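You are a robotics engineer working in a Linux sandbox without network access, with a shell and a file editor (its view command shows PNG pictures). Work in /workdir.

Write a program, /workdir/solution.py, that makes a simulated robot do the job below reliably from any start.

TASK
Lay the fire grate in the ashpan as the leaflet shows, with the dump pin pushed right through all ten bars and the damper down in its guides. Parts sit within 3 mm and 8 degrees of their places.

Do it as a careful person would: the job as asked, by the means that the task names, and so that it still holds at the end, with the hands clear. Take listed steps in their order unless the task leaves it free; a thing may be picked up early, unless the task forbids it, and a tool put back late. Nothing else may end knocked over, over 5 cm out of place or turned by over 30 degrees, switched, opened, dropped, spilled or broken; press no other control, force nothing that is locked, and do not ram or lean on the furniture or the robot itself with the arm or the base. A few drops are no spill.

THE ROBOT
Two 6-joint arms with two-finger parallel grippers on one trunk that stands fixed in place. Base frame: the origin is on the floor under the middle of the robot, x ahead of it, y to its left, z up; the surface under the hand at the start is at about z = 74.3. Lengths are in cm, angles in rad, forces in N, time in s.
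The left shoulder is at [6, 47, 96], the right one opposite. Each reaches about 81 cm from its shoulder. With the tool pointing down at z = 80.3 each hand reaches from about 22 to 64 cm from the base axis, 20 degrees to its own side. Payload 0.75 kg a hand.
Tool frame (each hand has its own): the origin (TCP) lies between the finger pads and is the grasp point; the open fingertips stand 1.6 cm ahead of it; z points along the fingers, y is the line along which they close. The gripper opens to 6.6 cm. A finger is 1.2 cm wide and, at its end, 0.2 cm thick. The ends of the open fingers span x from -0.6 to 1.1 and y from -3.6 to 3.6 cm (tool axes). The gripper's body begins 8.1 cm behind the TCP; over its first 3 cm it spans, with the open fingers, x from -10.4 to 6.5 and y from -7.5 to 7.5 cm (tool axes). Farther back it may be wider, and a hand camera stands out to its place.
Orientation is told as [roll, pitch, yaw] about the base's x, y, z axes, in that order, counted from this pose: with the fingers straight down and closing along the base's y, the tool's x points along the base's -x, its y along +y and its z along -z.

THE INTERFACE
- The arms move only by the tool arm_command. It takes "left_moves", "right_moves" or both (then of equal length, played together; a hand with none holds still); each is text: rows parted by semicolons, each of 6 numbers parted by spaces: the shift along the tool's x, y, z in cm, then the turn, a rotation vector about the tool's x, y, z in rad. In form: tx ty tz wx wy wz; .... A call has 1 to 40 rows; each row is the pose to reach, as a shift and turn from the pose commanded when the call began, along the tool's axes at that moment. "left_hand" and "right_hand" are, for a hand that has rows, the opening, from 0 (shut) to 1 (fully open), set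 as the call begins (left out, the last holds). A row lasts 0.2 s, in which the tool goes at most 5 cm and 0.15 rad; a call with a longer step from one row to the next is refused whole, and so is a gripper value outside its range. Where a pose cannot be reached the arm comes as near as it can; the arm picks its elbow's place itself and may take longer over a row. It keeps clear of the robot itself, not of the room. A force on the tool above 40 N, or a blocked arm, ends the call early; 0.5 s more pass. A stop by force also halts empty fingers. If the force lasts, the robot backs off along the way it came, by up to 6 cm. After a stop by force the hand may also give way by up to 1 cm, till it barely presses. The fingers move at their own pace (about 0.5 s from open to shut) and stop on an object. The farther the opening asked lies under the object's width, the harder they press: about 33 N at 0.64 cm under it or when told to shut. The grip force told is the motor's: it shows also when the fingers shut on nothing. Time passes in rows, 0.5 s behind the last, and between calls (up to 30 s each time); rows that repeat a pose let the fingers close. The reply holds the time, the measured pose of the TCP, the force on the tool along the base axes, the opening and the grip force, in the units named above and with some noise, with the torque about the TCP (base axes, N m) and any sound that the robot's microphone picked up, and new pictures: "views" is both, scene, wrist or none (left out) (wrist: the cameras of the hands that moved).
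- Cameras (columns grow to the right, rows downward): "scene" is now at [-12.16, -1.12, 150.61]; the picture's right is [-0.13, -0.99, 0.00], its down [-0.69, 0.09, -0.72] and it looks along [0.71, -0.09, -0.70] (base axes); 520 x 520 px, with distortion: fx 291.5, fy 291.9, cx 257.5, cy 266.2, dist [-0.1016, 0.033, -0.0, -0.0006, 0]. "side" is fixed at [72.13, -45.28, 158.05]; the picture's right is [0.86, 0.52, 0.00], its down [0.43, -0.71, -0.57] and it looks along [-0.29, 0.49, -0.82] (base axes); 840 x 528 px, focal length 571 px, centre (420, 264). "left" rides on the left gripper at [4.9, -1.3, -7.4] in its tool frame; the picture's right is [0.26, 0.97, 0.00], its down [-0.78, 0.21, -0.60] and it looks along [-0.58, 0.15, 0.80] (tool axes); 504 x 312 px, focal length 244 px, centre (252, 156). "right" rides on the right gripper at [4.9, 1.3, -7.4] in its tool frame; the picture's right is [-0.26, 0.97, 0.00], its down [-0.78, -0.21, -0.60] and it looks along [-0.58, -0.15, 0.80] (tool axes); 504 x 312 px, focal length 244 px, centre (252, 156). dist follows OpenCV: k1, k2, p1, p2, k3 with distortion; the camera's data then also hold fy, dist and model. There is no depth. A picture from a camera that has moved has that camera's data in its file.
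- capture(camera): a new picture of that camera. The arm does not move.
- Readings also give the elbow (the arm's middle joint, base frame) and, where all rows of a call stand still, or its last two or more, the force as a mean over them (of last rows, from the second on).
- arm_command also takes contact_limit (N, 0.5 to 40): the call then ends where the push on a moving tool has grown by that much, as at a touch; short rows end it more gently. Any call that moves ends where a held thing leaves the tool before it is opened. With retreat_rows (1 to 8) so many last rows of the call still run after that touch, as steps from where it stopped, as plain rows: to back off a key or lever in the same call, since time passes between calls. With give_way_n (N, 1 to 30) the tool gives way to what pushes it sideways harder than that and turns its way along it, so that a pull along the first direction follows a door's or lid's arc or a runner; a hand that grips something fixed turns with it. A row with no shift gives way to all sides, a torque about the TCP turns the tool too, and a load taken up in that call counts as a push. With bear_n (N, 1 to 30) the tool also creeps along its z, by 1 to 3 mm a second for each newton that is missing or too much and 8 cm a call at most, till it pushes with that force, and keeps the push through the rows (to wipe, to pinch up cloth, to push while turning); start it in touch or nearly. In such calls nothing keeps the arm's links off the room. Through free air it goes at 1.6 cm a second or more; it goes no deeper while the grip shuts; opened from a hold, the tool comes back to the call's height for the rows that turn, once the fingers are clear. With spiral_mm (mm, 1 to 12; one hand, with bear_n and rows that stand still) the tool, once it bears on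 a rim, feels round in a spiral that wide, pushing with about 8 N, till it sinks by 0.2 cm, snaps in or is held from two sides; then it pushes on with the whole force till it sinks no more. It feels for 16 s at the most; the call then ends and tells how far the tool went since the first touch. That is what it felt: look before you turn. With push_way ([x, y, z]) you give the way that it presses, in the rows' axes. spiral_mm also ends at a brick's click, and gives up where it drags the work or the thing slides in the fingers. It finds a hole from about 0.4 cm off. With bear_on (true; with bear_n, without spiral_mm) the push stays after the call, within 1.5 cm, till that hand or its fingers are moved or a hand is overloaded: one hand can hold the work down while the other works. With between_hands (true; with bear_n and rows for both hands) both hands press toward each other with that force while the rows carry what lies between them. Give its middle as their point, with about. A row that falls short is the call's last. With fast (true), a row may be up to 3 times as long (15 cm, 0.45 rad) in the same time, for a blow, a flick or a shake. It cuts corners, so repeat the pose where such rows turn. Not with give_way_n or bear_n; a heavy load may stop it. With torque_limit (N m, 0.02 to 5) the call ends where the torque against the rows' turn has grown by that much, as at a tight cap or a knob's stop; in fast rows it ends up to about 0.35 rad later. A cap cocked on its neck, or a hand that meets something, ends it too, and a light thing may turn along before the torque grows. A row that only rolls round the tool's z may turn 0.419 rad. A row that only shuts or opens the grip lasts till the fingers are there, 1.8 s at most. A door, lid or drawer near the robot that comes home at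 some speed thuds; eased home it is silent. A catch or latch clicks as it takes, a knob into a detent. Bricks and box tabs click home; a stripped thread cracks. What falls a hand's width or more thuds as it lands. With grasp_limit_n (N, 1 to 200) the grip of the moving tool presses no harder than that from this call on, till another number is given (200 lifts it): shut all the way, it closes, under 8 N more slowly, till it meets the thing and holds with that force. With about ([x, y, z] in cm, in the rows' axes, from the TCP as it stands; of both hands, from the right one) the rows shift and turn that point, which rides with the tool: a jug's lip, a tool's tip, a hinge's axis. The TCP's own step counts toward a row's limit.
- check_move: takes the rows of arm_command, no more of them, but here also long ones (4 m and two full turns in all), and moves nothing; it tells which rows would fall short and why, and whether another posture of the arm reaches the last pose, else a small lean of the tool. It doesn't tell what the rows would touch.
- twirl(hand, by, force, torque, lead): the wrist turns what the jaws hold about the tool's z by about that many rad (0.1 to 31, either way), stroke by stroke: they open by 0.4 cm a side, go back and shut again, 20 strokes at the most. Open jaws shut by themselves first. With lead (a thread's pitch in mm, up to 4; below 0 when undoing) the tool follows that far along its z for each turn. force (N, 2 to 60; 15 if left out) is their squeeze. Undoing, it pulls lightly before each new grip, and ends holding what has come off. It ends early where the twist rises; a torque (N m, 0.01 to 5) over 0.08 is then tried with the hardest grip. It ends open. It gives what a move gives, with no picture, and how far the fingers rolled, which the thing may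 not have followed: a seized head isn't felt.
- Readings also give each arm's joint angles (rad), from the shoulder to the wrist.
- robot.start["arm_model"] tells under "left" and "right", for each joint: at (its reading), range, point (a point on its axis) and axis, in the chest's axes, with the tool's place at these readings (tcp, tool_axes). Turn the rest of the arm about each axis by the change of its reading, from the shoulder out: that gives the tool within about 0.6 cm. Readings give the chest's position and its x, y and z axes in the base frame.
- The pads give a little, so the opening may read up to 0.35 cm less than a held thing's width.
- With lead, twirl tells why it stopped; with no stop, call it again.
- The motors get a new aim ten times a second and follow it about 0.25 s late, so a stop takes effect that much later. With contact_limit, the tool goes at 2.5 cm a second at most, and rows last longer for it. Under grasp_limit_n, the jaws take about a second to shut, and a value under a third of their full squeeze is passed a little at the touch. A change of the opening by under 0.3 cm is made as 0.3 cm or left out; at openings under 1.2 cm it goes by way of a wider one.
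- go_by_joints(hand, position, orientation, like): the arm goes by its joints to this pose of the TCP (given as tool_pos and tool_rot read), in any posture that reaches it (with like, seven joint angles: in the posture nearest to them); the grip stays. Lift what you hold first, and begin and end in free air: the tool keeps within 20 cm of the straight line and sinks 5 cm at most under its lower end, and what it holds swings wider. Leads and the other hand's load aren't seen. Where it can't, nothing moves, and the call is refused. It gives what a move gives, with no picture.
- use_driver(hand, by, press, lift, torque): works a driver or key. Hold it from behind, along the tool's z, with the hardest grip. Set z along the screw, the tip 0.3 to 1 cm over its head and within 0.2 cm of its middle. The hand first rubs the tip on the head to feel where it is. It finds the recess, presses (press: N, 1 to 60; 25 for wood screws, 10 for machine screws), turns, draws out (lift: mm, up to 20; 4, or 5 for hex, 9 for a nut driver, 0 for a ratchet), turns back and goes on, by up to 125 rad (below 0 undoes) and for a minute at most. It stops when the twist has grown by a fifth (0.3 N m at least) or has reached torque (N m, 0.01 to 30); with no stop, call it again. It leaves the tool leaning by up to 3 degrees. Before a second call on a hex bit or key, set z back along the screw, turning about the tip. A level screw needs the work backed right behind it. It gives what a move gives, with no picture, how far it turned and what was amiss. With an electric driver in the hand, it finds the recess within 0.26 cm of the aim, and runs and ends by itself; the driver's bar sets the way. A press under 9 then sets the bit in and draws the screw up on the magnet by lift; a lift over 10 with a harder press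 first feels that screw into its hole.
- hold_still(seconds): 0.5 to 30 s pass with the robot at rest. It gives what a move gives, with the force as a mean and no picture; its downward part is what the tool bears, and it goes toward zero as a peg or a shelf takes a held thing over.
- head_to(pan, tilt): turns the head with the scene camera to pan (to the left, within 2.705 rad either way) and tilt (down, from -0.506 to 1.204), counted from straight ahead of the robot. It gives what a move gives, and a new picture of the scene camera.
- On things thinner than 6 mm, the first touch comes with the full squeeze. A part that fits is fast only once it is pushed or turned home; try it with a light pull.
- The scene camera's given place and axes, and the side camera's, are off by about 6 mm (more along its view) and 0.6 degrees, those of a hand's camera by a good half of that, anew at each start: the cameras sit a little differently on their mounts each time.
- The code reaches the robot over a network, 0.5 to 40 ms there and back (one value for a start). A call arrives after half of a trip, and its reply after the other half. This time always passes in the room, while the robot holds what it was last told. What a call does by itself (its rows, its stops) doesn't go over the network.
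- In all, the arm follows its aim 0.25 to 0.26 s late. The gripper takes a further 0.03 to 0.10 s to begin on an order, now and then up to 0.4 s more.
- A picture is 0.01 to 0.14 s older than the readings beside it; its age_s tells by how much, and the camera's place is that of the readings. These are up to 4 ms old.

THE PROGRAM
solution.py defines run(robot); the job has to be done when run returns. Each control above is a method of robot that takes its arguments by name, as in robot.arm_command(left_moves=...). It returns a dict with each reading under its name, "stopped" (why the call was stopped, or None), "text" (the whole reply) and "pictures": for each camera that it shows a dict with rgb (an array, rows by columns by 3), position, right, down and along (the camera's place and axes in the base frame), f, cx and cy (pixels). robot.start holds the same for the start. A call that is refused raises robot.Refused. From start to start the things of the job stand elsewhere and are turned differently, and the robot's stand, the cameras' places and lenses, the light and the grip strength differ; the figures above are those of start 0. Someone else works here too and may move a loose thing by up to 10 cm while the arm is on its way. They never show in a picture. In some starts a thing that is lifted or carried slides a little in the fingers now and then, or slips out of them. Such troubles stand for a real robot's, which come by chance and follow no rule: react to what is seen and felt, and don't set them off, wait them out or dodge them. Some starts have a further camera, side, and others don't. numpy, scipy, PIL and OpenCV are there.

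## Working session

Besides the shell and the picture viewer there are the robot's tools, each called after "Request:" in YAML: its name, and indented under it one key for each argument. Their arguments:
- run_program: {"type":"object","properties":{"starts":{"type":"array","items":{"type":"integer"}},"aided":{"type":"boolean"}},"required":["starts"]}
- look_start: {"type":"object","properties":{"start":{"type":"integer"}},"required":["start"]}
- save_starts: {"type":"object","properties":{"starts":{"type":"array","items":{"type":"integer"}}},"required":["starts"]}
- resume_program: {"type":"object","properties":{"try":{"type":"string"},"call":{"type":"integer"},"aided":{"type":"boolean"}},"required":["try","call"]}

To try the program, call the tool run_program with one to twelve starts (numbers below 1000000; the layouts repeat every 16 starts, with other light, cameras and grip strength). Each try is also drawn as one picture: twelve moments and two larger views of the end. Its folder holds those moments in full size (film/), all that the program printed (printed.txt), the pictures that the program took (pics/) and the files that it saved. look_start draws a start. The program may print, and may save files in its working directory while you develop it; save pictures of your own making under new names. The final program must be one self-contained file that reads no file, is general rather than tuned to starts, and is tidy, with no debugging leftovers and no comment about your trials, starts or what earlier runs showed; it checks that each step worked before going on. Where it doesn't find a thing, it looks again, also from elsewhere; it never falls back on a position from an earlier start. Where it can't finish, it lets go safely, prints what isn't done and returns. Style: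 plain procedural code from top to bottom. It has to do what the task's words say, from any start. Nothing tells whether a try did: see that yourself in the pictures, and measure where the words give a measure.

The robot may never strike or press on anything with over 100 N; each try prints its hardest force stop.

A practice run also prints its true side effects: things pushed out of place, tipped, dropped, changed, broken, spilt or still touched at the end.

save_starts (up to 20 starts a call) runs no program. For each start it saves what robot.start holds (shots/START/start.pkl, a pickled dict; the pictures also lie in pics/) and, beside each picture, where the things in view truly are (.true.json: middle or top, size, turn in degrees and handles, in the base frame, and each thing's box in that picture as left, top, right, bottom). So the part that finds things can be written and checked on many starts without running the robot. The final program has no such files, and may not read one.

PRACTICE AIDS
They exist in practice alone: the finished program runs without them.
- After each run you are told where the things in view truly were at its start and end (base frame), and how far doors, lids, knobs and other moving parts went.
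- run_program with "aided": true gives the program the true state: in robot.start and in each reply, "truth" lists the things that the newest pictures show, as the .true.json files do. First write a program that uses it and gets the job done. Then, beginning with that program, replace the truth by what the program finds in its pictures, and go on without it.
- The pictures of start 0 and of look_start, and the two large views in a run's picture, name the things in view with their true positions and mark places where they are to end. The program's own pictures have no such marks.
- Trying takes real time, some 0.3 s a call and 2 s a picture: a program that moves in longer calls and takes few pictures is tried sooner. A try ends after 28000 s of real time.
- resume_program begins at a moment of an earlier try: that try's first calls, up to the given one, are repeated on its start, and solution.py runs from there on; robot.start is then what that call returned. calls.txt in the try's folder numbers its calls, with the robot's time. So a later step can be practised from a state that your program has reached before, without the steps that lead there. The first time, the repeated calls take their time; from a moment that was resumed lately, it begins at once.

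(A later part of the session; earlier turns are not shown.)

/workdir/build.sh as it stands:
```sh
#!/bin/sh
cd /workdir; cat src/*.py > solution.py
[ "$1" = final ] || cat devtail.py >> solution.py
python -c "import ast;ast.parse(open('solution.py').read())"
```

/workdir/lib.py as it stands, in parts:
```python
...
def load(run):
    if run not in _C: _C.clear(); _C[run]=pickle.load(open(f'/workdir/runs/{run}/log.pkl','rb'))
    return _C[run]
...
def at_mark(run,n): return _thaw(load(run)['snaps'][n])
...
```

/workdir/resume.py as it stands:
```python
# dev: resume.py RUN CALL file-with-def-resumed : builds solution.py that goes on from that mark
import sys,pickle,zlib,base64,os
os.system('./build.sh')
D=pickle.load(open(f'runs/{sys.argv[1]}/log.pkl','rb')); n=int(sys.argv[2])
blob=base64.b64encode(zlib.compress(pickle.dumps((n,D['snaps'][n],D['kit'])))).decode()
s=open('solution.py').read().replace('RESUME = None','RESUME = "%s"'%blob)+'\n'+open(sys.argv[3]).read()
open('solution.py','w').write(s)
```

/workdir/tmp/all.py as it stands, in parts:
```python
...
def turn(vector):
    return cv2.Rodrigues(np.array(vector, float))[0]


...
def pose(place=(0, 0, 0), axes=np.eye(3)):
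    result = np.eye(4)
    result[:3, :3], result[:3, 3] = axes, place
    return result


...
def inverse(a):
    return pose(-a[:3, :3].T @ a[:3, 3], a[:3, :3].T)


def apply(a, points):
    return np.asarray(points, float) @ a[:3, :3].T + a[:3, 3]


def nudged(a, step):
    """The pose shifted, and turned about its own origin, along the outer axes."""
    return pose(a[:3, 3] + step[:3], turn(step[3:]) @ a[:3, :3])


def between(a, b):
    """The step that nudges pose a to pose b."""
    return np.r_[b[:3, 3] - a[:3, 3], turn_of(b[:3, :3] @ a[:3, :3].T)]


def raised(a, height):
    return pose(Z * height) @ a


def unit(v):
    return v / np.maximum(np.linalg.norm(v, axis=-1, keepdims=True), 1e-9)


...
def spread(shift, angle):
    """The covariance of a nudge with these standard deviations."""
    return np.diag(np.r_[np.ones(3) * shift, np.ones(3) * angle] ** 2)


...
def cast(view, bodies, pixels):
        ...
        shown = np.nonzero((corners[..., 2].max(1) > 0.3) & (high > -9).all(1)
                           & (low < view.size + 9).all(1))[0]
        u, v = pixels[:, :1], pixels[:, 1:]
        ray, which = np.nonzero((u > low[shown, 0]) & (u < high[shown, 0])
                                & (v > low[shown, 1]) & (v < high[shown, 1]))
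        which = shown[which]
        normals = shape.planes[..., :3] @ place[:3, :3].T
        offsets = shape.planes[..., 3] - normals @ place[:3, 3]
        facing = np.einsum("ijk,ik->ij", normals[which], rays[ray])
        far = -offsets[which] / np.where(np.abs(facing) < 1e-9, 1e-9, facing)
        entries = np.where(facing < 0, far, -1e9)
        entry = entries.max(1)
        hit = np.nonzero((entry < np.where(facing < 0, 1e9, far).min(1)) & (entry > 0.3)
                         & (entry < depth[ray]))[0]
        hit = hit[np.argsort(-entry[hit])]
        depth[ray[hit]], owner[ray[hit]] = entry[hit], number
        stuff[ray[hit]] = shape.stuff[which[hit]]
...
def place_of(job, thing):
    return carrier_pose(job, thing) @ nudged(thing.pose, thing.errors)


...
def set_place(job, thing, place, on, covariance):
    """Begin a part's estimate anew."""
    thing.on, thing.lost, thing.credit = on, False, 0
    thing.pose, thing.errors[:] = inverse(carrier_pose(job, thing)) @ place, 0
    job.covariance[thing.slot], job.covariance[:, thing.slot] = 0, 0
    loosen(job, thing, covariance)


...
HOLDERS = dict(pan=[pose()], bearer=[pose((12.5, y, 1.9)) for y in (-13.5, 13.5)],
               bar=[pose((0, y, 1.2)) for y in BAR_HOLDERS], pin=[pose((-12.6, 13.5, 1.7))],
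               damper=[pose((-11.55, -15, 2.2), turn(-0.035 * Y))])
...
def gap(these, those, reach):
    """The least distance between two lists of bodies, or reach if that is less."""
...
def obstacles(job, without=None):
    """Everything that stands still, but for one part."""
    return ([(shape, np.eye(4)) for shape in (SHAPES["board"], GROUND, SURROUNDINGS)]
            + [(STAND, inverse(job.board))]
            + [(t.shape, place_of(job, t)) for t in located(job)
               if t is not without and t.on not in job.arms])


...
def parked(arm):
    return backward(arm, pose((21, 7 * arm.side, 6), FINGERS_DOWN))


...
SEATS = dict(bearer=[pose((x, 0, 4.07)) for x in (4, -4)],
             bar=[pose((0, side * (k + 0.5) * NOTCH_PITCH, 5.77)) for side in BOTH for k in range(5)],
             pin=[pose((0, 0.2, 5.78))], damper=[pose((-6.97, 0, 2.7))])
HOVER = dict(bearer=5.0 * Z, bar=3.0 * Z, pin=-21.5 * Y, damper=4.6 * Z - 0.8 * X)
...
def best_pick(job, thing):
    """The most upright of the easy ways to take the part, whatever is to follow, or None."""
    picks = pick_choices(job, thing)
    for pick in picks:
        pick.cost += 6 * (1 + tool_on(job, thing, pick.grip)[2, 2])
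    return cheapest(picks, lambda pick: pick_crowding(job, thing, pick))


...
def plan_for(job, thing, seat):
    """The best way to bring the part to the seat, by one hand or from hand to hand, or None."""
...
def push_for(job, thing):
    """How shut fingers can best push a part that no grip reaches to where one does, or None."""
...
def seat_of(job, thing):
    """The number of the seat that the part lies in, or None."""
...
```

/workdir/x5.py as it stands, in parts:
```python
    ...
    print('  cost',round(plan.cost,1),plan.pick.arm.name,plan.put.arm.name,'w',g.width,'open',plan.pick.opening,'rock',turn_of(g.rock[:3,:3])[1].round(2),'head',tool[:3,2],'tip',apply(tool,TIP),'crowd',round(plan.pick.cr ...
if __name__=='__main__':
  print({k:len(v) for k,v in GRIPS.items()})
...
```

```bash
cd /workdir && cat tmp/r1.py && python resume.py 023_start43 392 tmp/r1.py && cat > drop.py <<'E'
# dev: drop a part with a small rigid-body model, to get plausible resting poses
from lib import *
def scene_of(bodies,centre,r=22):
    PL,LO,HI,DOTS=[],[],[],[]
    for shape,place in bodies:
        c=apply(place,shape.corners); n=shape.planes[...,:3]@place[:3,:3].T; d=shape.planes[...,3]-n@place[:3,3]
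        for k in range(len(c)):
            if (c[k].min(0)[:2]<centre[:2]+r).all() and (c[k].max(0)[:2]>centre[:2]-r).all():
                p=np.c_[n[k],d[k]]; PL.append(np.vstack([p,np.repeat(p[:1],16-len(p),0)])); LO.append(c[k].min(0)); HI.append(c[k].max(0))
        DOTS.append(apply(place,shape.dots))
    return np.array(PL),np.array(LO),np.array(HI),np.vstack(DOTS)
def inside(PL,LO,HI,pts):
    k=np.nonzero(((LO<pts.max(0))&(HI>pts.min(0))).all(1))[0] if len(pts) else np.zeros(0,int)
    i,j=np.nonzero(((pts[:,None]>LO[k])&(pts[:,None]<HI[k])).all(2)); j=k[j]
    b=np.einsum('ijk,ik->ij',PL[j,:,:3],pts[i])+PL[j,:,3]; f=b.argmax(1) if len(i) else np.zeros(0,int); d=b[np.arange(len(i)),f]; m=d<0
    return i[m],PL[j,f,:3][m],-d[m]
def drop(shape,place,v,w,bodies,mu=0.5):
    PL,LO,HI,DOTS=scene_of(bodies,place[:3,3]); rng=np.random.default_rng(0)
    s=shape.middle+shape.half*rng.uniform(-1,1,(4000,3)); s=s[np.unique(inside(shape.planes,shape.low,shape.high,s)[0])]; com=s.mean(0); s-=com
    I=np.eye(3)*(s**2).sum(1).mean()-s.T@s/len(s); Ii=np.linalg.inv(I); dots=shape.dots-com; R=place[:3,:3].copy(); p=apply(place,com); dt=1e-3; still=0
    for step in range(1800):
        v=v-Z*981*dt; r=dots@R.T
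        i,n,d=inside(PL,LO,HI,r+p); q=(DOTS-p)@R+com; q=q[(np.abs(q-shape.middle)<shape.half).all(1)]
        i2,n2,d2=inside(shape.planes,shape.low,shape.high,q)
        r=np.vstack([r[i],(q[i2]-com)@R.T]); n=np.vstack([n,-n2@R.T]); d=np.r_[d,d2]
        if len(r):
            if len(r)>40: k=np.argsort(-d)[np.linspace(0,len(r)-1,40).astype(int)]; r,n,d=r[k],n[k],d[k]
            Iw=R@Ii@R.T; S=np.cross(r[:,None],np.eye(3)[None]); J=np.concatenate([np.tile(np.eye(3),(len(r),1,1)),S],2).reshape(-1,6)
            Mi=block_diag(np.eye(3),Iw); A=J@Mi@J.T; u=J@np.r_[v,w]-(n*np.minimum(60*(d-0.02).clip(0),8)[:,None]).ravel()
            h=np.repeat(1/np.abs(A).sum(1).reshape(-1,3).max(1),3); lam=np.zeros(len(u)); y=lam
            for it in range(25):
                x=(y-h*(A@y+u)).reshape(-1,3); fn=(x*n).sum(1).clip(0); ft=x-n*(x*n).sum(1)[:,None]; ft*=np.minimum(1,mu*fn/(np.linalg.norm(ft,axis=1)+1e-9))[:,None]
                x=(n*fn[:,None]+ft).ravel(); y=x+0.75*(x-lam); lam=x
            dv=Mi@J.T@lam; v=v+dv[:3]; w=(w+dv[3:])*0.997
        p=p+v*dt; R=turn(w*dt)@R
        still=still+1 if np.linalg.norm(v)<1.5 and np.linalg.norm(w)<0.3 else 0
        if still>120 or p[2]<-10: break
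    return pose(p-R@com,R)
def staged(board,kind,k):
    job=at_mark('023_start42',min(load('023_start42')['snaps'])); job.errors[:]=0
    job.board=pose((*board,75.5))
    for a in job.arms: a.shoulder=inverse(job.board)@pose(a.root); a.joints=parked(a)
    by={kd:[t for t in job.things if t.kind==kd] for kd in HOLDERS}; tiny=spread(0.05,0.005)
    for kd in by:
        for t,h in zip(by[kd],HOLDERS[kd]): set_place(job,t,h,None,tiny)
    for kd in SEATS:
        for j,(t,s) in enumerate(zip(by[kd],SEATS[kd])):
            if (kd,j)==(kind,k): return job,t,s
            set_place(job,t,s,job.pan,tiny)
if __name__=='__main__':
    rng=np.random.default_rng(int(sys.argv[1])); out=[]
    for n in range(int(sys.argv[2])):
        kind=['bearer','bar','bar','pin','damper','bearer'][n%6]; k=rng.integers(len(SEATS[kind])); job,t,seat=staged((46,0),kind,k)
        a=raised(place_of(job,t),rng.uniform(2.5,5)); b=pose(HOVER[kind])@seat; f=rng.uniform(-0.6,1); f=max(f,0)
        P=nudged(a,between(a,b)*f); P=raised(P,min(1,4*f,1.2-f)*rng.uniform(1,5))
        while gap([(t.shape,P)],obstacles(job,t),0.5)<0.5: P=raised(P,0.5)
        P=nudged(P,np.r_[rng.normal(size=3)*0.15,rng.normal(size=3)*0.05]); v=unit(between(a,b)[:3])*10*(f>0)+rng.normal(size=3)*2
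        t0=time.time(); Q=drop(t.shape,P,v,rng.normal(size=3)*1.2,obstacles(job,t)[:2]+obstacles(job,t)[4:])
        out.append((kind,k,f,Q)); print(n,kind,k,round(f,2),between(np.eye(4),Q).round(2),round(gap([(t.shape,Q)],obstacles(job,t),1),2),round(time.time()-t0,1),flush=True)
    pickle.dump(out,open(f'tmp/drops{sys.argv[1]}.pkl','wb'))
E
(OMP_NUM_THREADS=1 python drop.py 0 150 > tmp/drop0.txt 2>&1 &) ; sleep 25; cat tmp/drop0.txt
```

```text
def resumed(job):
    assemble(job)
    wind_up(job)
0 bearer 1 0 [12.59 13.62  2.98  0.    0.   -0.11] -0.0 1.1
Traceback (most recent call last):
  File "/workdir/drop.py", line 58, in <module>
    t0=time.time(); Q=drop(t.shape,P,v,rng.normal(size=3)*1.2,obstacles(job,t)[:2]+obstacles(job,t)[4:])
                      ~~~~^^^^^^^^^^^^^^^^^^^^^^^^^^^^^^^^^^^^^^^^^^^^^^^^^^^^^^^^^^^^^^^^^^^^^^^^^^^^^^
  File "/workdir/drop.py", line 18, in drop
    PL,LO,HI,DOTS=scene_of(bodies,place[:3,3]); rng=np.random.default_rng(0)
                  ~~~~~~~~^^^^^^^^^^^^^^^^^^^^
  File "/workdir/drop.py", line 9, in scene_of
    p=np.c_[n[k],d[k]]; PL.append(np.vstack([p,np.repeat(p[:1],16-len(p),0)])); LO.append(c[k].min(0)); HI.append(c[k].max(0))
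                                               ~~~~~~~~~^^^^^^^^^^^^^^^^^^^
ValueError: negative dimensions are not allowed
```

Request:
resume_program:
  try: "023_start43"
  call: 393

```text
start 43: the program ran to its end; ended at 737 s after 66 calls; force stops 0; side effects: none; picture: runs/024_start43/film.png
truly, at the start (base frame, cm): notched bearer middle [63.5, 8.5, 77.4], turned -90.0 degrees; notched bearer middle [63.5, -18.5, 77.4], turned -90.0 degrees; fire bar middle [51.0, 7.8, 76.7], turned -90.0 degrees; fire bar middle [51.0, 10.7, 76.7], turned -90.0 degrees; fire bar middle [51.0, 13.6, 76.7], turned -90.0 degrees; fire bar middle [51.0, 16.5, 76.7], turned -90.0 degrees; fire bar middle [51.0, 19.4, 76.7], turned -90.0 degrees; fire bar middle [51.0, -17.8, 76.7], turned -90.0 degrees; fire bar middle [51.0, -20.7, 76.7], turned -90.0 degrees; fire bar middle [51.0, -23.6, 76.7], turned -90.0 degrees; fire bar middle [51.0, -26.5, 76.7], turned -90.0 degrees; fire bar middle [51.0, -29.4, 76.7], turned -90.0 degrees; damper middle [34.9, -12.5, 75.4], turned -79.0 degrees; dump pin middle [38.4, 8.5, 77.2], turned 0.0 degrees; grease cup middle [37.5, 26.5, 75.8], turned -90.0 degrees; safety valve middle [45.5, 26.5, 76.9], turned -90.0 degrees
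truly, at the end (base frame, cm): notched bearer middle [47.0, -5.0, 79.6], turned -90.0 degrees; notched bearer middle [55.0, -5.0, 79.6], turned -90.0 degrees; fire bar middle [51.0, -4.2, 81.3], turned -90.0 degrees; fire bar middle [51.0, -2.5, 81.3], turned -90.0 degrees; fire bar middle [51.0, -0.9, 81.3], turned -90.0 degrees; fire bar middle [50.9, 0.8, 81.3], turned -90.0 degrees; fire bar middle [51.0, 2.4, 81.3], turned -90.0 degrees; fire bar middle [51.0, -5.9, 81.3], turned -89.0 degrees; fire bar middle [51.0, -7.5, 81.3], turned -90.0 degrees; fire bar middle [51.1, -9.1, 81.3], turned -90.0 degrees; fire bar middle [51.1, -10.8, 81.3], turned -90.0 degrees; fire bar middle [51.0, -12.5, 81.3], turned -90.0 degrees; damper middle [43.0, -5.1, 78.2], turned -90.0 degrees; dump pin middle [51.1, -4.9, 81.2], turned 0.0 degrees; engine lamp middle [37.3, 40.0, 77.3], turned -90.0 degrees; grease cup middle [37.5, 33.5, 75.8], turned -90.0 degrees
The grate is laid, the pin pushed through and the damper down.
```

```bash
cd /workdir && sed -i 's/16-len(p)/40-len(p)/' drop.py && (OMP_NUM_THREADS=1 python drop.py 0 150 > tmp/drop0.txt 2>&1 &) ; head -34 runs/024_start43/trace.txt | cut -c1-210
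```

```text
392 MARK stock cpu 0
394 l grasp/travel/go_to 33 tip [-24.35  44.91  25.37] miss [-0.05  0.03 -0.42] [-1 11  7  1 -3  3] o 6.58 t 613.7 
397 r grasp/travel/go_to 48 tip [-16.06 -13.04   3.95] miss [-0.15  0.06 -0.14] [ 3  4  1  1  0 -8] o 6.08 t 626.4 
398 r lay/grasp/spot LOOK 398 #0  [-0.01  0.03  0.02] 0:82/123 2:85/21 7:100/24 14:91/98
399 r lay/grasp/glide 4 tip [-15.74 -11.56   3.09] miss [-0.05 -0.07  0.  ] [0 0 5 8 5 1] o 6.08 t 628.5 
400 r lay/grasp/spot LOOK 400 #1  [-0.01  0.   -0.01] 0:84/123 2:82/29 14:94/104
401 r lay/grasp/glide 3 tip [-15.51 -10.38   2.39] miss [ 0.08 -0.05  0.07] [ -6  -2  -3 -14  -2   2] o 6.08 t 630.5 
402 r assemble/lay/grasp open 0 -> 0.3 force 20.6
403 r lay/lift/glide 7 tip [-15.63 -10.36   6.27] miss [0.22 0.06 0.21] [ 0 -4 -4  3 -2  2] o 0.24 t 634.6 
404 r lift/holding/spot LOOK 404 #2  [-0.01  0.02 -0.01] 0:84/69 7:75/20 14:91/67
404       held damper 14 at [-15.382  -7.142   5.304   0.084  -0.761   0.201] change [ 0.047 -0.002  0.306  0.002 -0.011 -0.002] 
404 MARK damper 14 lifted cpu 8
408 r carry/travel/go_to 62 tip [-4.73  1.08 14.15] miss [ 0.04 -0.    0.16] [ 2 -4  1 -9 -5  7] o 0.24 t 652.6 
409 r hand_over/holding/spot LOOK 409 #3  [ 0.   -0.01  0.02] 0:92/42 3:86/37 8:94/51 9:93/64 10:97/72 11:98/63 12:92/51 14:90/70
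409       held damper 14 at [-4.009  4.023 12.532 -0.102 -0.057 -0.206] change [-0.243 -0.007  0.039  0.002 -0.055  0.002] 
410 l grasp/travel/go_to 18 tip [-6.55  7.7  16.92] miss [-0.05 -0.07  0.15] [ 2 -5  5  2 -8 -2] o 2.88 t 657.5 
411 l hand_over/grasp/spot LOOK 411 #4  [ 0.01 -0.01 -0.03] 0:78/157 2:81/27 3:100/28 4:100/29 5:100/25 8:96/31 9:100/34 10:100/32 11:95/40 12:89/38 14:100/90
411       held damper 14 at [-3.866  4.029 12.628 -0.098 -0.063 -0.208] change [ 0.015  0.002 -0.047  0.002 -0.003 -0.001] 
412 l hand_over/grasp/glide 6 tip [-5.84  5.81 14.84] miss [-0.05 -0.01  0.03] [ -1  -2   4  10  -3 -14] o 2.88 t 660.0 
413 l hand_over/grasp/spot LOOK 413 #5  [-0.   -0.02 -0.  ] 0:68/166 2:93/32 3:100/28 4:100/27 5:100/25 8:100/26 9:96/32 10:97/45 11:85/40 12:96/54 13:80/21 14:98/93
413       held damper 14 at [-3.816  4.043 12.632 -0.098 -0.064 -0.207] change [ 0.002  0.     0.012  0.001  0.001 -0.002] 
414 l hand_over/grasp/glide 4 tip [-5.55  4.84 13.63] miss [ 0.02 -0.    0.  ] [  1   2  -7 -14   7  20] o 2.88 t 662.2 
415 l hand_over/grasp/spot LOOK 415 #6  [ 0.   -0.01 -0.01] 0:72/172 2:81/43 3:100/32 4:100/30 5:100/27 6:100/23 7:95/21 8:100/31 9:100/35 10:97/46 11:89/47 12:92/56 13:65/20 14:95/94
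415       held damper 14 at [-3.746  4.041 12.63  -0.098 -0.064 -0.209] change [ 0.013  0.003  0.02  -0.001  0.001 -0.001] 
416 l hand_over/grasp/glide 3 tip [-5.06  4.   12.44] miss [-0.13 -0.01  0.12] [ -1  -3   2  14   5 -18] o 2.88 t 664.2 
417 l lay/hand_over/grasp open 0 -> 1.32 force 19.5
418 r assemble/lay/hand_over open 6.05 -> 6.08 force 0.0
419 r lay/hand_over/glide 10 tip [-5.31 -2.77 19.23] miss [-0.22 -0.02 -0.61] [ 2  8  3 -6  4  4] o 6.08 t 670.4 
421 rl hand_over/holding/spot LOOK 420 #7  [-0.   -0.02 -0.  ] [ 0.   -0.01 -0.  ] 0:81/210 2:87/54 3:100/39 4:100/33 5:100/31 6:100/24 7:100/23 8:98/55 9:96/66 10:92/92 11:97/105 12:89/78 13:75/20 14:97/136
421       held damper 14 at [-3.756  4.07  12.506 -0.091 -0.063 -0.2  ] change [ 0.02   0.016 -0.039 -0.004 -0.004  0.   ] 
422 r carry/travel/go_to 19 tip [-24.42 -34.78  25.4 ] miss [-0.02 -0.01 -0.56] [ -4  23   2   5   3 -14] o 6.08 t 676.9 
423 l carry/travel/go_to 6 tip [-9.49 -0.18  7.52] miss [ 0.13 -0.16  0.28] [ 1  0 -8 -6  1  4] o 1.32 t 679.0 
424 r post_watcher/travel/go_to 16 tip [-12.51 -12.72  15.52] miss [-0.01  0.2  -0.1 ] [ 2  4  1 10 -6 -3] o 6.6 t 683.3 
426 rl line_up/holding/spot LOOK 425 #9  [-0.03 -0.   -0.02] [-0.07 -0.01  0.  ] 0:79/282 1:86/23 3:94/52 4:96/25 5:93/33 6:93/48 7:94/51 8:100/45 9:100/47 10:97/41 11:97/34 12:96/28 13:73/30 14:95/126
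```

```bash
cd /workdir && python resume.py 022_start4 449 tmp/r1.py; cat tmp/drop0.txt | head -30
```

```text
0 bearer 1 0 [12.59 13.62  2.98  0.    0.   -0.11] -0.0 1.1
1 bar 6 0.27 [ 0.07 10.41  1.23  0.22 -0.01 -0.11] -0.02 0.2
2 bar 7 0.55 [-0.17 10.87  0.87 -1.21 -0.1   0.08] -0.02 0.5
3 pin 0 0 [-11.28  13.31   1.09  -0.03   0.59  -0.22] -0.02 0.3
4 damper 0 0.33 [-10.29  -7.54   1.59   0.    -0.84   0.01] -0.02 0.3
5 bearer 0 0.61 [12.55 -1.51  0.98  0.21 -1.18  0.31] -0.0 0.9
6 bearer 0 0 [ 12.61 -14.12   2.97   0.     0.     0.1 ] -0.01 0.3
7 bar 9 0 [-0.01 24.51  1.68  0.15 -0.07  0.08] -0.0 0.4
8 bar 2 0 [ -0.28 -16.99   1.13  -1.51  -0.13   0.14] -0.01 0.3
9 pin 0 0.76 [ -2.64 -13.61   5.08   0.37   0.25  -0.12] -0.02 0.3
10 damper 0 0 [-13.06 -15.48   1.78  -0.15  -0.96  -0.44] -0.01 0.7
11 bearer 0 0 [ 10.73 -13.67   1.02  -0.    -1.98  -0.  ] -0.02 0.3
12 bearer 1 0.3 [ 9.56  7.76  0.29  0.02  1.58 -0.02] -0.02 0.5
13 bar 3 0 [ -0.23 -22.42   1.12   1.5    0.     0.  ] -0.01 0.3
14 bar 1 0 [ -0.18 -16.4    1.12   1.52  -0.04  -0.04] -0.02 0.4
15 pin 0 0 [-13.42  13.61   2.22   0.    -0.26   0.03] -0.02 0.3
16 damper 0 0 [-14.7  -16.18   2.42   0.34  -1.8   -0.16] -0.0 0.5
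17 bearer 1 0.27 [ 7.81  8.93  1.9  -0.   -0.   -0.07] -0.0 0.6
18 bearer 0 0.86 [ 4.97 -1.53  8.08 -0.   -0.   -0.24] -0.0 0.3
19 bar 5 0.89 [-0.11  1.44  6.51 -0.35 -0.19  0.07] -0.02 0.2
20 bar 7 0 [-0.3  18.88  1.22 -0.4   0.   -0.  ] -0.0 0.3
21 pin 0 0.91 [ -1.22 -18.94   2.88   0.33  -0.19   0.02] -0.02 0.3
22 damper 0 0 [-14.78 -15.95   2.42   0.34  -1.82  -0.15] -0.01 0.4
23 bearer 0 0.34 [ 9.59 -7.86  1.9  -0.    0.   -0.06] -0.0 0.9
24 bearer 0 0 [ 10.75 -13.63   1.02   0.    -1.98   0.01] -0.02 0.3
25 bar 7 0.51 [-0.48 11.14  0.9  -1.14 -0.07  0.05] -0.02 0.3
```

Request:
resume_program:
  try: "022_start4"
  call: 450

```text
start 4: the program ran to its end; ended at 846 s after 61 calls; force stops 4, the hardest at 40 N; side effects: none; picture: runs/025_start4/film.png
truly, at the start (base frame, cm): notched bearer middle [68.5, 18.5, 77.4], turned -90.0 degrees; notched bearer middle [68.5, -8.5, 77.4], turned -90.0 degrees; fire bar middle [56.0, 17.8, 76.7], turned -90.0 degrees; fire bar middle [56.0, 20.7, 76.7], turned -90.0 degrees; fire bar middle [56.0, 23.6, 76.7], turned -90.0 degrees; fire bar middle [56.0, 26.5, 76.7], turned -90.0 degrees; fire bar middle [56.0, 29.4, 76.7], turned -90.0 degrees; fire bar middle [56.0, -7.8, 76.7], turned -90.0 degrees; fire bar middle [56.0, -10.7, 76.7], turned -90.0 degrees; fire bar middle [56.0, -13.6, 76.7], turned -90.0 degrees; fire bar middle [56.0, -16.5, 76.7], turned -90.0 degrees; fire bar middle [56.0, -19.4, 76.7], turned -90.0 degrees; damper middle [37.5, -2.6, 75.1], turned -110.0 degrees; dump pin middle [43.4, 18.5, 77.2], turned 0.0 degrees; grease cup middle [42.5, 36.5, 75.8], turned -90.0 degrees; safety valve middle [50.5, 36.5, 76.9], turned -90.0 degrees
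truly, at the end (base frame, cm): notched bearer middle [60.1, 5.2, 79.6], turned -90.0 degrees; notched bearer middle [52.1, 5.1, 79.6], turned -89.0 degrees; fire bar middle [56.1, 6.0, 81.3], turned -89.0 degrees; fire bar middle [56.1, 7.6, 81.3], turned -90.0 degrees; fire bar middle [56.0, 9.3, 81.3], turned -89.0 degrees; fire bar middle [56.0, 10.9, 81.3], turned -89.0 degrees; fire bar middle [55.9, 12.6, 81.3], turned -89.0 degrees; fire bar middle [56.2, 4.3, 81.3], turned -89.0 degrees; fire bar middle [56.2, 2.7, 81.3], turned -89.0 degrees; fire bar middle [56.1, 1.0, 81.3], turned -89.0 degrees; fire bar middle [56.2, -0.7, 81.3], turned -90.0 degrees; fire bar middle [56.2, -2.4, 81.3], turned -89.0 degrees; damper middle [48.1, 5.1, 78.2], turned -90.0 degrees; dump pin middle [56.1, 5.2, 81.2], turned 1.0 degrees; grease cup middle [42.5, 43.5, 75.8], turned -90.0 degrees; grease cup middle [42.5, 36.5, 75.8], turned -90.0 degrees
The grate is laid, the pin pushed through and the damper down.
```

```bash
cd /workdir && grep -v "LOOK\|held" runs/025_start4/trace.txt | head -30 | cut -c1-170; grep -c EVENT runs/025_start4/trace.txt; tail -3 tmp/drop0.txt
```

```text
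449 MARK stock cpu 0
451 l grasp/travel/go_to 27 tip [-19.02  -2.61   3.4 ] miss [0.19 0.05 0.11] [ -8   0  -6 -26   0  14] o 4.3 t 745.9 
453 l lay/grasp/glide 4 tip [-18.34  -3.88   2.78] miss [-0.07 -0.06  0.  ] [ 1  0 -1 -2  1  4] o 4.3 t 748.1 
455 l lay/grasp/glide 3 tip [-17.98  -5.17   2.12] miss [-0.08  0.04  0.02] [  0   1   5  10  12 -13] o 4.3 t 749.9 
456 l assemble/lay/grasp open 0 -> 0.23 force 33.0
457 l lay/lift/glide 7 tip [-18.09  -5.22   5.82] miss [ 0.13 -0.05  0.26] [ 1 -4  0  9 -3 -3] o 0.23 t 753.8 
458 MARK damper 14 lifted cpu 8
459 l carry/travel/go_to 14 tip [-4.7  -0.74 13.11] miss [ 0.16 -0.2   0.01] [ 3  4 -9 -5 -6 15] o 0.23 t 759.0 
461 r grasp/travel/go_to 19 tip [-6.68 -8.13 15.51] miss [-0.05  0.23  0.42] [ 3 -4 -3  6  1 -1] o 2.86 t 764.3 
463 r hand_over/grasp/glide 7 tip [-6.19 -5.57 14.07] miss [ 0.09  0.02 -0.04] [ 0  3 -6 -8  2 10] o 2.86 t 767.1 
465 r hand_over/grasp/glide 4 tip [-5.72 -4.31 12.87] miss [-0.07 -0.05  0.04] [ 0 -4  7  4 -3 -3] o 2.86 t 769.2 
467 r hand_over/grasp/glide 3 tip [-5.46 -3.39 11.95] miss [-0.09  0.04  0.01] [ 1  0  0 -1  2  1] o 2.86 t 771.2 
468 r lay/hand_over/grasp open 0 -> 1.3 force 33.2
469 l assemble/lay/hand_over open 4.25 -> 4.23 force 0.0
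470 l lay/hand_over/glide 10 tip [-5.43  3.53 17.2 ] miss [-0.07  0.24 -0.38] [ -4   2  10   9  -1 -16] o 4.23 t 777.2 
473 r carry/travel/go_to 6 tip [-9.67  0.36  7.8 ] miss [0.29 0.07 0.25] [ -3   3 -13  -4   7   0] o 1.3 t 780.5 
475 l post_watcher/travel/go_to 26 tip [-12.07  12.42  15.39] miss [-0.04 -0.05  0.01] [ 1  0  0  1  1 -1] o 6.6 t 787.7 
478 r line_up/steer/glide 3 tip [-8.71  0.49  7.68] miss [-0.03 -0.06  0.06] [ 1 -4  8  0 -6 -6] o 1.3 t 790.1 
481 r feel/steer/glide 2 tip [-8.29  0.47  7.64] miss [ 0.13 -0.04  0.  ] [ -3   2  -2  10   1 -12] o 1.3 t 792.4 
482 r feel/steer/glide 4 tip [-8.26  0.51  6.1 ] miss [ 0.09 -0.08 -0.06] [-3  2 -1  6  2 -7] o 1.3 t 794.1 
485 r feel/steer/glide 2 tip [-8.26  0.69  5.96] miss [0.04 0.34 0.08] [  3   4  -4  13 -13 -14] o 1.3 t 796.5 
486 r feel/steer/glide 2 tip [-8.27  0.61  5.05] miss [0.03 0.15 0.16] [ 0  0 -3 16 -1 -6] o 1.3 t 797.8 
489 r feel/steer/glide 3 tip [-8.28  0.54  4.12] miss [-0.04 -0.05 -0.16] [ -2   2   5  30  -1 -29] o 1.3 t 800.2 
490 r feel/steer/glide 3 tip [-8.28  0.45  2.92] miss [-0.07  0.04 -0.16] [  0   3   1  21  -2 -23] o 1.3 t 801.8 
493 r lay/slide_damper/let_go open 2.05 -> 2.1 force 0.1
494 r slide_damper/let_go/glide 5 tip [-9.02 -1.23  5.71] miss [-0.07 -0.32 -0.75] [-5 10  0 -6 10  7] o 2.1 t 806.3 
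496 damper 14 True 11.3 lr [-0.04  0.04 -0.02]
496 MARK stock cpu 17
498 r look_at/travel/go_to 31 tip [ -1.06 -14.63  15.38] miss [-0.    0.08  0.  ] [-1  1  0  6 -2 -9] o 6.6 t 815.4 
501 r look_at/travel/go_to 29 tip [-10.08  -5.65  15.84] miss [ 0.02 -0.03 -0.06] [ 1 -3  9 -7 -9  5] o 6.6 t 823.5 
0
147 pin 0 0.5 [-9.39 -2.37  0.51  0.07  2.45 -0.07] -0.01 1.3
148 damper 0 0.47 [-10.99  -7.24   1.58   0.08  -0.83   0.18] -0.02 0.4
149 bearer 0 0 [ 15.03 -14.14   0.72   0.11   1.94  -0.17] -0.02 0.4
```

```bash
cd /workdir && ./build.sh && cat > dropeval.py <<'E'
from drop import *
drops=pickle.load(open(f'tmp/drops{sys.argv[1]}.pkl','rb')); board=eval(sys.argv[2]); only=sys.argv[3:] 
for n,(kind,k,f,Q) in enumerate(drops):
    if only and str(n) not in only and kind not in only: continue
    job,t,seat=staged(board,kind,k); set_place(job,t,Q,None,spread(0.08,0.01)); t0=time.time()
    if Q[2,3]<-3: print(n,kind,'OFF'); continue
    if seat_of(job,t) is not None: print(n,kind,'SEATED'); continue
    plan=plan_for(job,t,seat)
    if plan: res='plan %.1f %s%s w%.1f'%(plan.cost,plan.pick.arm.name[0],plan.put.arm.name[0],plan.pick.grip.width)
    else:
        p=best_pick(job,t)
        if p: res='pick %.1f w%.1f'%(p.cost,p.grip.width)
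        else: p=push_for(job,t); res='push %.1f %s'%(p.cost,p.shift.round(1)) if p else 'NONE'
    print(n,kind,res,'|',k,between(np.eye(4),Q).round(2),round(time.time()-t0,1),flush=True)
E
export OMP_NUM_THREADS=1 OPENBLAS_NUM_THREADS=1
python dropeval.py 0 "(46,0)" > tmp/e46.txt 2>&1 & python dropeval.py 0 "(56,5)" > tmp/e56.txt 2>&1; wait; for f in tmp/e46.txt tmp/e56.txt; do awk '{print $2,$3}' $f | sort | uniq -c | tr '\n' ';'; echo; grep "NONE\|OFF" $f; done
```

```text
Still running in the background as job /tmp/bash_jobs.1000/12e32526deb3 (pid 9230).
```

```bash
cd /workdir; cat /tmp/bash_jobs.1000/12e32526deb3/rc /tmp/bash_jobs.1000/12e32526deb3/stdout 2>/dev/null; wc -l tmp/e46.txt tmp/e56.txt; pgrep -af dropeval
```

```text
0
     10 bar NONE;      1 bar SEATED;      2 bar pick;     28 bar plan;      9 bar push;      9 bearer NONE;     41 bearer plan;     25 damper plan;      4 pin pick;     21 pin plan;
2 bar NONE | 7 [-0.17 10.87  0.87 -1.21 -0.1   0.08] 11.1
20 bar NONE | 7 [-0.3  18.88  1.22 -0.4   0.   -0.  ] 16.0
25 bar NONE | 7 [-0.48 11.14  0.9  -1.14 -0.07  0.05] 6.3
38 bar NONE | 1 [ -0.1  -16.67   1.67   0.59  -0.09  -0.1 ] 15.4
47 bearer NONE | 0 [ 14.19 -13.58   1.04   0.01   1.99  -0.01] 2.2
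60 bearer NONE | 0 [ 9.13 -5.09  0.3  -0.03  1.57  0.03] 7.1
61 bar NONE | 7 [ 0.06 18.88  1.21 -0.41 -0.   -0.  ] 15.3
68 bar NONE | 3 [-0.28 -6.26  6.65 -0.82 -0.1   0.14] 17.8
71 bearer NONE | 0 [ 9.27 -1.56  0.86  0.05  1.27 -0.07] 5.1
72 bearer NONE | 0 [ 9.38 -4.34  0.29  0.01  1.58 -0.01] 7.0
83 bearer NONE | 0 [ 8.11 -8.04  1.69 -0.01 -0.64 -0.02] 21.1
90 bearer NONE | 0 [ 14.25 -13.87   1.02   0.     1.98  -0.  ] 2.1
92 bar NONE | 5 [-0.15  0.79  6.09  0.    0.07  0.03] 6.4
128 bar NONE | 3 [  0.15 -21.78   1.22   0.41   0.    -0.  ] 15.0
132 bearer NONE | 0 [ 14.77 -12.86   0.83  -0.11   1.95   0.17] 2.0
134 bar NONE | 5 [ 0.26 10.51  0.77 -1.14  0.03 -0.05] 7.3
140 bar NONE | 1 [  0.45 -12.52   1.22  -0.41   0.    -0.  ] 35.1
143 bearer NONE | 0 [ 8.48 -8.92  1.3  -0.04 -0.98 -0.07] 16.1
149 bearer NONE | 0 [ 15.03 -14.14   0.72   0.11   1.94  -0.17] 2.5
     15 bar NONE;      1 bar SEATED;      8 bar pick;     22 bar plan;      4 bar push;     23 bearer NONE;      2 bearer pick;     24 bearer plan;      1 bearer push;     24 damper plan;      1 damper push;      4 pin pick;     21 pin plan;
1 bar NONE | 6 [ 0.07 10.41  1.23  0.22 -0.01 -0.11] 18.9
2 bar NONE | 7 [-0.17 10.87  0.87 -1.21 -0.1   0.08] 6.8
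5 bearer NONE | 0 [12.55 -1.51  0.98  0.21 -1.18  0.31] 3.0
11 bearer NONE | 0 [ 10.73 -13.67   1.02  -0.    -1.98  -0.  ] 3.7
12 bearer NONE | 1 [ 9.56  7.76  0.29  0.02  1.58 -0.02] 3.5
17 bearer NONE | 1 [ 7.81  8.93  1.9  -0.   -0.   -0.07] 7.3
20 bar NONE | 7 [-0.3  18.88  1.22 -0.4   0.   -0.  ] 12.5
23 bearer NONE | 0 [ 9.59 -7.86  1.9  -0.    0.   -0.06] 10.9
24 bearer NONE | 0 [ 10.75 -13.63   1.02   0.    -1.98   0.01] 3.5
25 bar NONE | 7 [-0.48 11.14  0.9  -1.14 -0.07  0.05] 3.3
29 bearer NONE | 0 [ 8.9  -8.57  1.9  -0.   -0.    0.04] 8.1
38 bar NONE | 1 [ -0.1  -16.67   1.67   0.59  -0.09  -0.1 ] 11.2
47 bearer NONE | 0 [ 14.19 -13.58   1.04   0.01   1.99  -0.01] 2.3
49 bar NONE | 1 [ -0.53 -10.26   1.2    0.    -0.     0.  ] 10.9
60 bearer NONE | 0 [ 9.13 -5.09  0.3  -0.03  1.57  0.03] 3.6
61 bar NONE | 7 [ 0.06 18.88  1.21 -0.41 -0.   -0.  ] 11.5
62 bar NONE | 8 [-0.4  10.42  1.2   0.   -0.   -0.07] 17.5
68 bar NONE | 3 [-0.28 -6.26  6.65 -0.82 -0.1   0.14] 11.1
71 bearer NONE | 0 [ 9.27 -1.56  0.86  0.05  1.27 -0.07] 1.8
72 bearer NONE | 0 [ 9.38 -4.34  0.29  0.01  1.58 -0.01] 3.5
79 bar NONE | 3 [  0.36 -10.01   1.2    0.     0.     0.03] 11.0
83 bearer NONE | 0 [ 8.11 -8.04  1.69 -0.01 -0.64 -0.02] 16.7
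89 bearer NONE | 0 [ 9.83 -4.59  0.87 -0.05  1.25  0.07] 4.7
90 bearer NONE | 0 [ 14.25 -13.87   1.02   0.     1.98  -0.  ] 2.1
92 bar NONE | 5 [-0.15  0.79  6.09  0.    0.07  0.03] 3.2
95 bearer NONE | 0 [ 10.04 -10.28   2.03  -0.18  -1.19  -0.27] 4.0
101 bearer NONE | 0 [  8.96 -11.02   0.29  -0.01  -1.58  -0.01] 6.6
120 bearer NONE | 1 [-2.88  2.01  4.06  0.42 -1.58 -0.14] 3.9
125 bearer NONE | 0 [ 10.27 -13.49   0.95   0.03  -1.88   0.04] 4.2
126 bearer NONE | 0 [ 12.84 -13.56   2.54  -0.08   0.    -0.22] 6.8
128 bar NONE | 3 [  0.15 -21.78   1.22   0.41   0.    -0.  ] 12.8
132 bearer NONE | 0 [ 14.77 -12.86   0.83  -0.11   1.95   0.17] 1.9
133 bar NONE | 4 [ -0.44 -10.34   1.2    0.    -0.    -0.01] 10.4
134 bar NONE | 5 [ 0.26 10.51  0.77 -1.14  0.03 -0.05] 3.7
140 bar NONE | 1 [  0.45 -12.52   1.22  -0.41   0.    -0.  ] 16.8
143 bearer NONE | 0 [ 8.48 -8.92  1.3  -0.04 -0.98 -0.07] 5.5
144 bearer NONE | 0 [10.74 -9.47  1.89  0.    0.01  0.09] 4.7
149 bearer NONE | 0 [ 15.03 -14.14   0.72   0.11   1.94  -0.17] 2.2
  150 tmp/e46.txt
  150 tmp/e56.txt
  300 total
```

```bash
cd /workdir && python - <<'E'
s=open('dropeval.py').read()
s=s.replace("""    if Q[2,3]<-3""","""    if kind=='bar' and (abs(Q[1,3])>9 or abs(Q[0,3])>7):
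        for o,s in zip([o for o in job.things if o.kind=='bar' and o is not t],[s for s in SEATS['bar'] if s is not seat]): set_place(job,o,s,job.pan,spread(0.05,0.005))
    if Q[2,3]<-3""")
open('dropeval.py','w').write(s)
E
export OMP_NUM_THREADS=1 OPENBLAS_NUM_THREADS=1
timeout 500 python dropeval.py 0 "(46,0)" $(grep "bar NONE\|bar push" tmp/e46.txt | awk '{print $1}') > tmp/f46.txt 2>&1 & timeout 500 python dropeval.py 0 "(56,5)" $(grep "bar NONE\|bar push" tmp/e56.txt | awk '{print $1}') > tmp/f56.txt 2>&1; wait; cat tmp/f46.txt; echo; cat tmp/f56.txt
```

```text
1 bar push 2.0 [-7.   0.8 -0. ] | 6 [ 0.07 10.41  1.23  0.22 -0.01 -0.11] 24.1
2 bar NONE | 7 [-0.17 10.87  0.87 -1.21 -0.1   0.08] 12.5
13 bar pick 2.1 w2.4 | 3 [ -0.23 -22.42   1.12   1.5    0.     0.  ] 5.9
14 bar plan 9.6 rl w2.4 | 1 [ -0.18 -16.4    1.12   1.52  -0.04  -0.04] 8.0
20 bar plan 3.4 ll w0.8 | 7 [-0.3  18.88  1.22 -0.4   0.   -0.  ] 1.9
25 bar NONE | 7 [-0.48 11.14  0.9  -1.14 -0.07  0.05] 6.4
38 bar plan 2.7 rr w0.8 | 1 [ -0.1  -16.67   1.67   0.59  -0.09  -0.1 ] 2.0
44 bar push 5.7 [-5.5  0.   0. ] | 2 [  0.   -10.28   0.36  -1.51   0.    -0.  ] 6.3
49 bar push 3.3 [-4. -0. -0.] | 1 [ -0.53 -10.26   1.2    0.    -0.     0.  ] 17.8
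56 bar push 4.0 [-11.5   0.   -0. ] | 8 [ 0.19 10.24  0.37  1.5  -0.   -0.  ] 7.7
61 bar plan 3.5 ll w0.8 | 7 [ 0.06 18.88  1.21 -0.41 -0.   -0.  ] 1.9
62 bar push 2.2 [-5.5  0.4 -0. ] | 8 [-0.4  10.42  1.2   0.   -0.   -0.07] 18.7
68 bar NONE | 3 [-0.28 -6.26  6.65 -0.82 -0.1   0.14] 16.8
79 bar push 3.2 [-5.5 -0.2  0. ] | 3 [  0.36 -10.01   1.2    0.     0.     0.03] 18.7
92 bar NONE | 5 [-0.15  0.79  6.09  0.    0.07  0.03] 6.4
128 bar plan 2.0 rr w0.8 | 3 [  0.15 -21.78   1.22   0.41   0.    -0.  ] 1.5
133 bar push 3.0 [13.  -0.1  0. ] | 4 [ -0.44 -10.34   1.2    0.    -0.    -0.01] 17.9
134 bar NONE | 5 [ 0.26 10.51  0.77 -1.14  0.03 -0.05] 9.0
140 bar NONE | 1 [  0.45 -12.52   1.22  -0.41   0.    -0.  ] 40.9

1 bar NONE | 6 [ 0.07 10.41  1.23  0.22 -0.01 -0.11] 18.7
2 bar NONE | 7 [-0.17 10.87  0.87 -1.21 -0.1   0.08] 7.3
13 bar pick 2.2 w2.4 | 3 [ -0.23 -22.42   1.12   1.5    0.     0.  ] 5.1
14 bar plan 11.3 rl w2.4 | 1 [ -0.18 -16.4    1.12   1.52  -0.04  -0.04] 6.8
20 bar plan 4.3 ll w0.8 | 7 [-0.3  18.88  1.22 -0.4   0.   -0.  ] 1.1
25 bar NONE | 7 [-0.48 11.14  0.9  -1.14 -0.07  0.05] 3.4
38 bar plan 10.3 rl w0.8 | 1 [ -0.1  -16.67   1.67   0.59  -0.09  -0.1 ] 8.0
44 bar push 8.9 [-5.5  0.   0. ] | 2 [  0.   -10.28   0.36  -1.51   0.    -0.  ] 2.8
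49 bar NONE | 1 [ -0.53 -10.26   1.2    0.    -0.     0.  ] 10.7
56 bar push 4.9 [-11.5   0.   -0. ] | 8 [ 0.19 10.24  0.37  1.5  -0.   -0.  ] 5.9
61 bar plan 4.3 ll w0.8 | 7 [ 0.06 18.88  1.21 -0.41 -0.   -0.  ] 1.0
62 bar NONE | 8 [-0.4  10.42  1.2   0.   -0.   -0.07] 17.1
68 bar NONE | 3 [-0.28 -6.26  6.65 -0.82 -0.1   0.14] 10.8
79 bar NONE | 3 [  0.36 -10.01   1.2    0.     0.     0.03] 11.0
92 bar NONE | 5 [-0.15  0.79  6.09  0.    0.07  0.03] 3.1
128 bar pick 0.5 w0.8 | 3 [  0.15 -21.78   1.22   0.41   0.    -0.  ] 6.8
133 bar NONE | 4 [ -0.44 -10.34   1.2    0.    -0.    -0.01] 10.6
134 bar NONE | 5 [ 0.26 10.51  0.77 -1.14  0.03 -0.05] 4.3
140 bar NONE | 1 [  0.45 -12.52   1.22  -0.41   0.    -0.  ] 20.2
```

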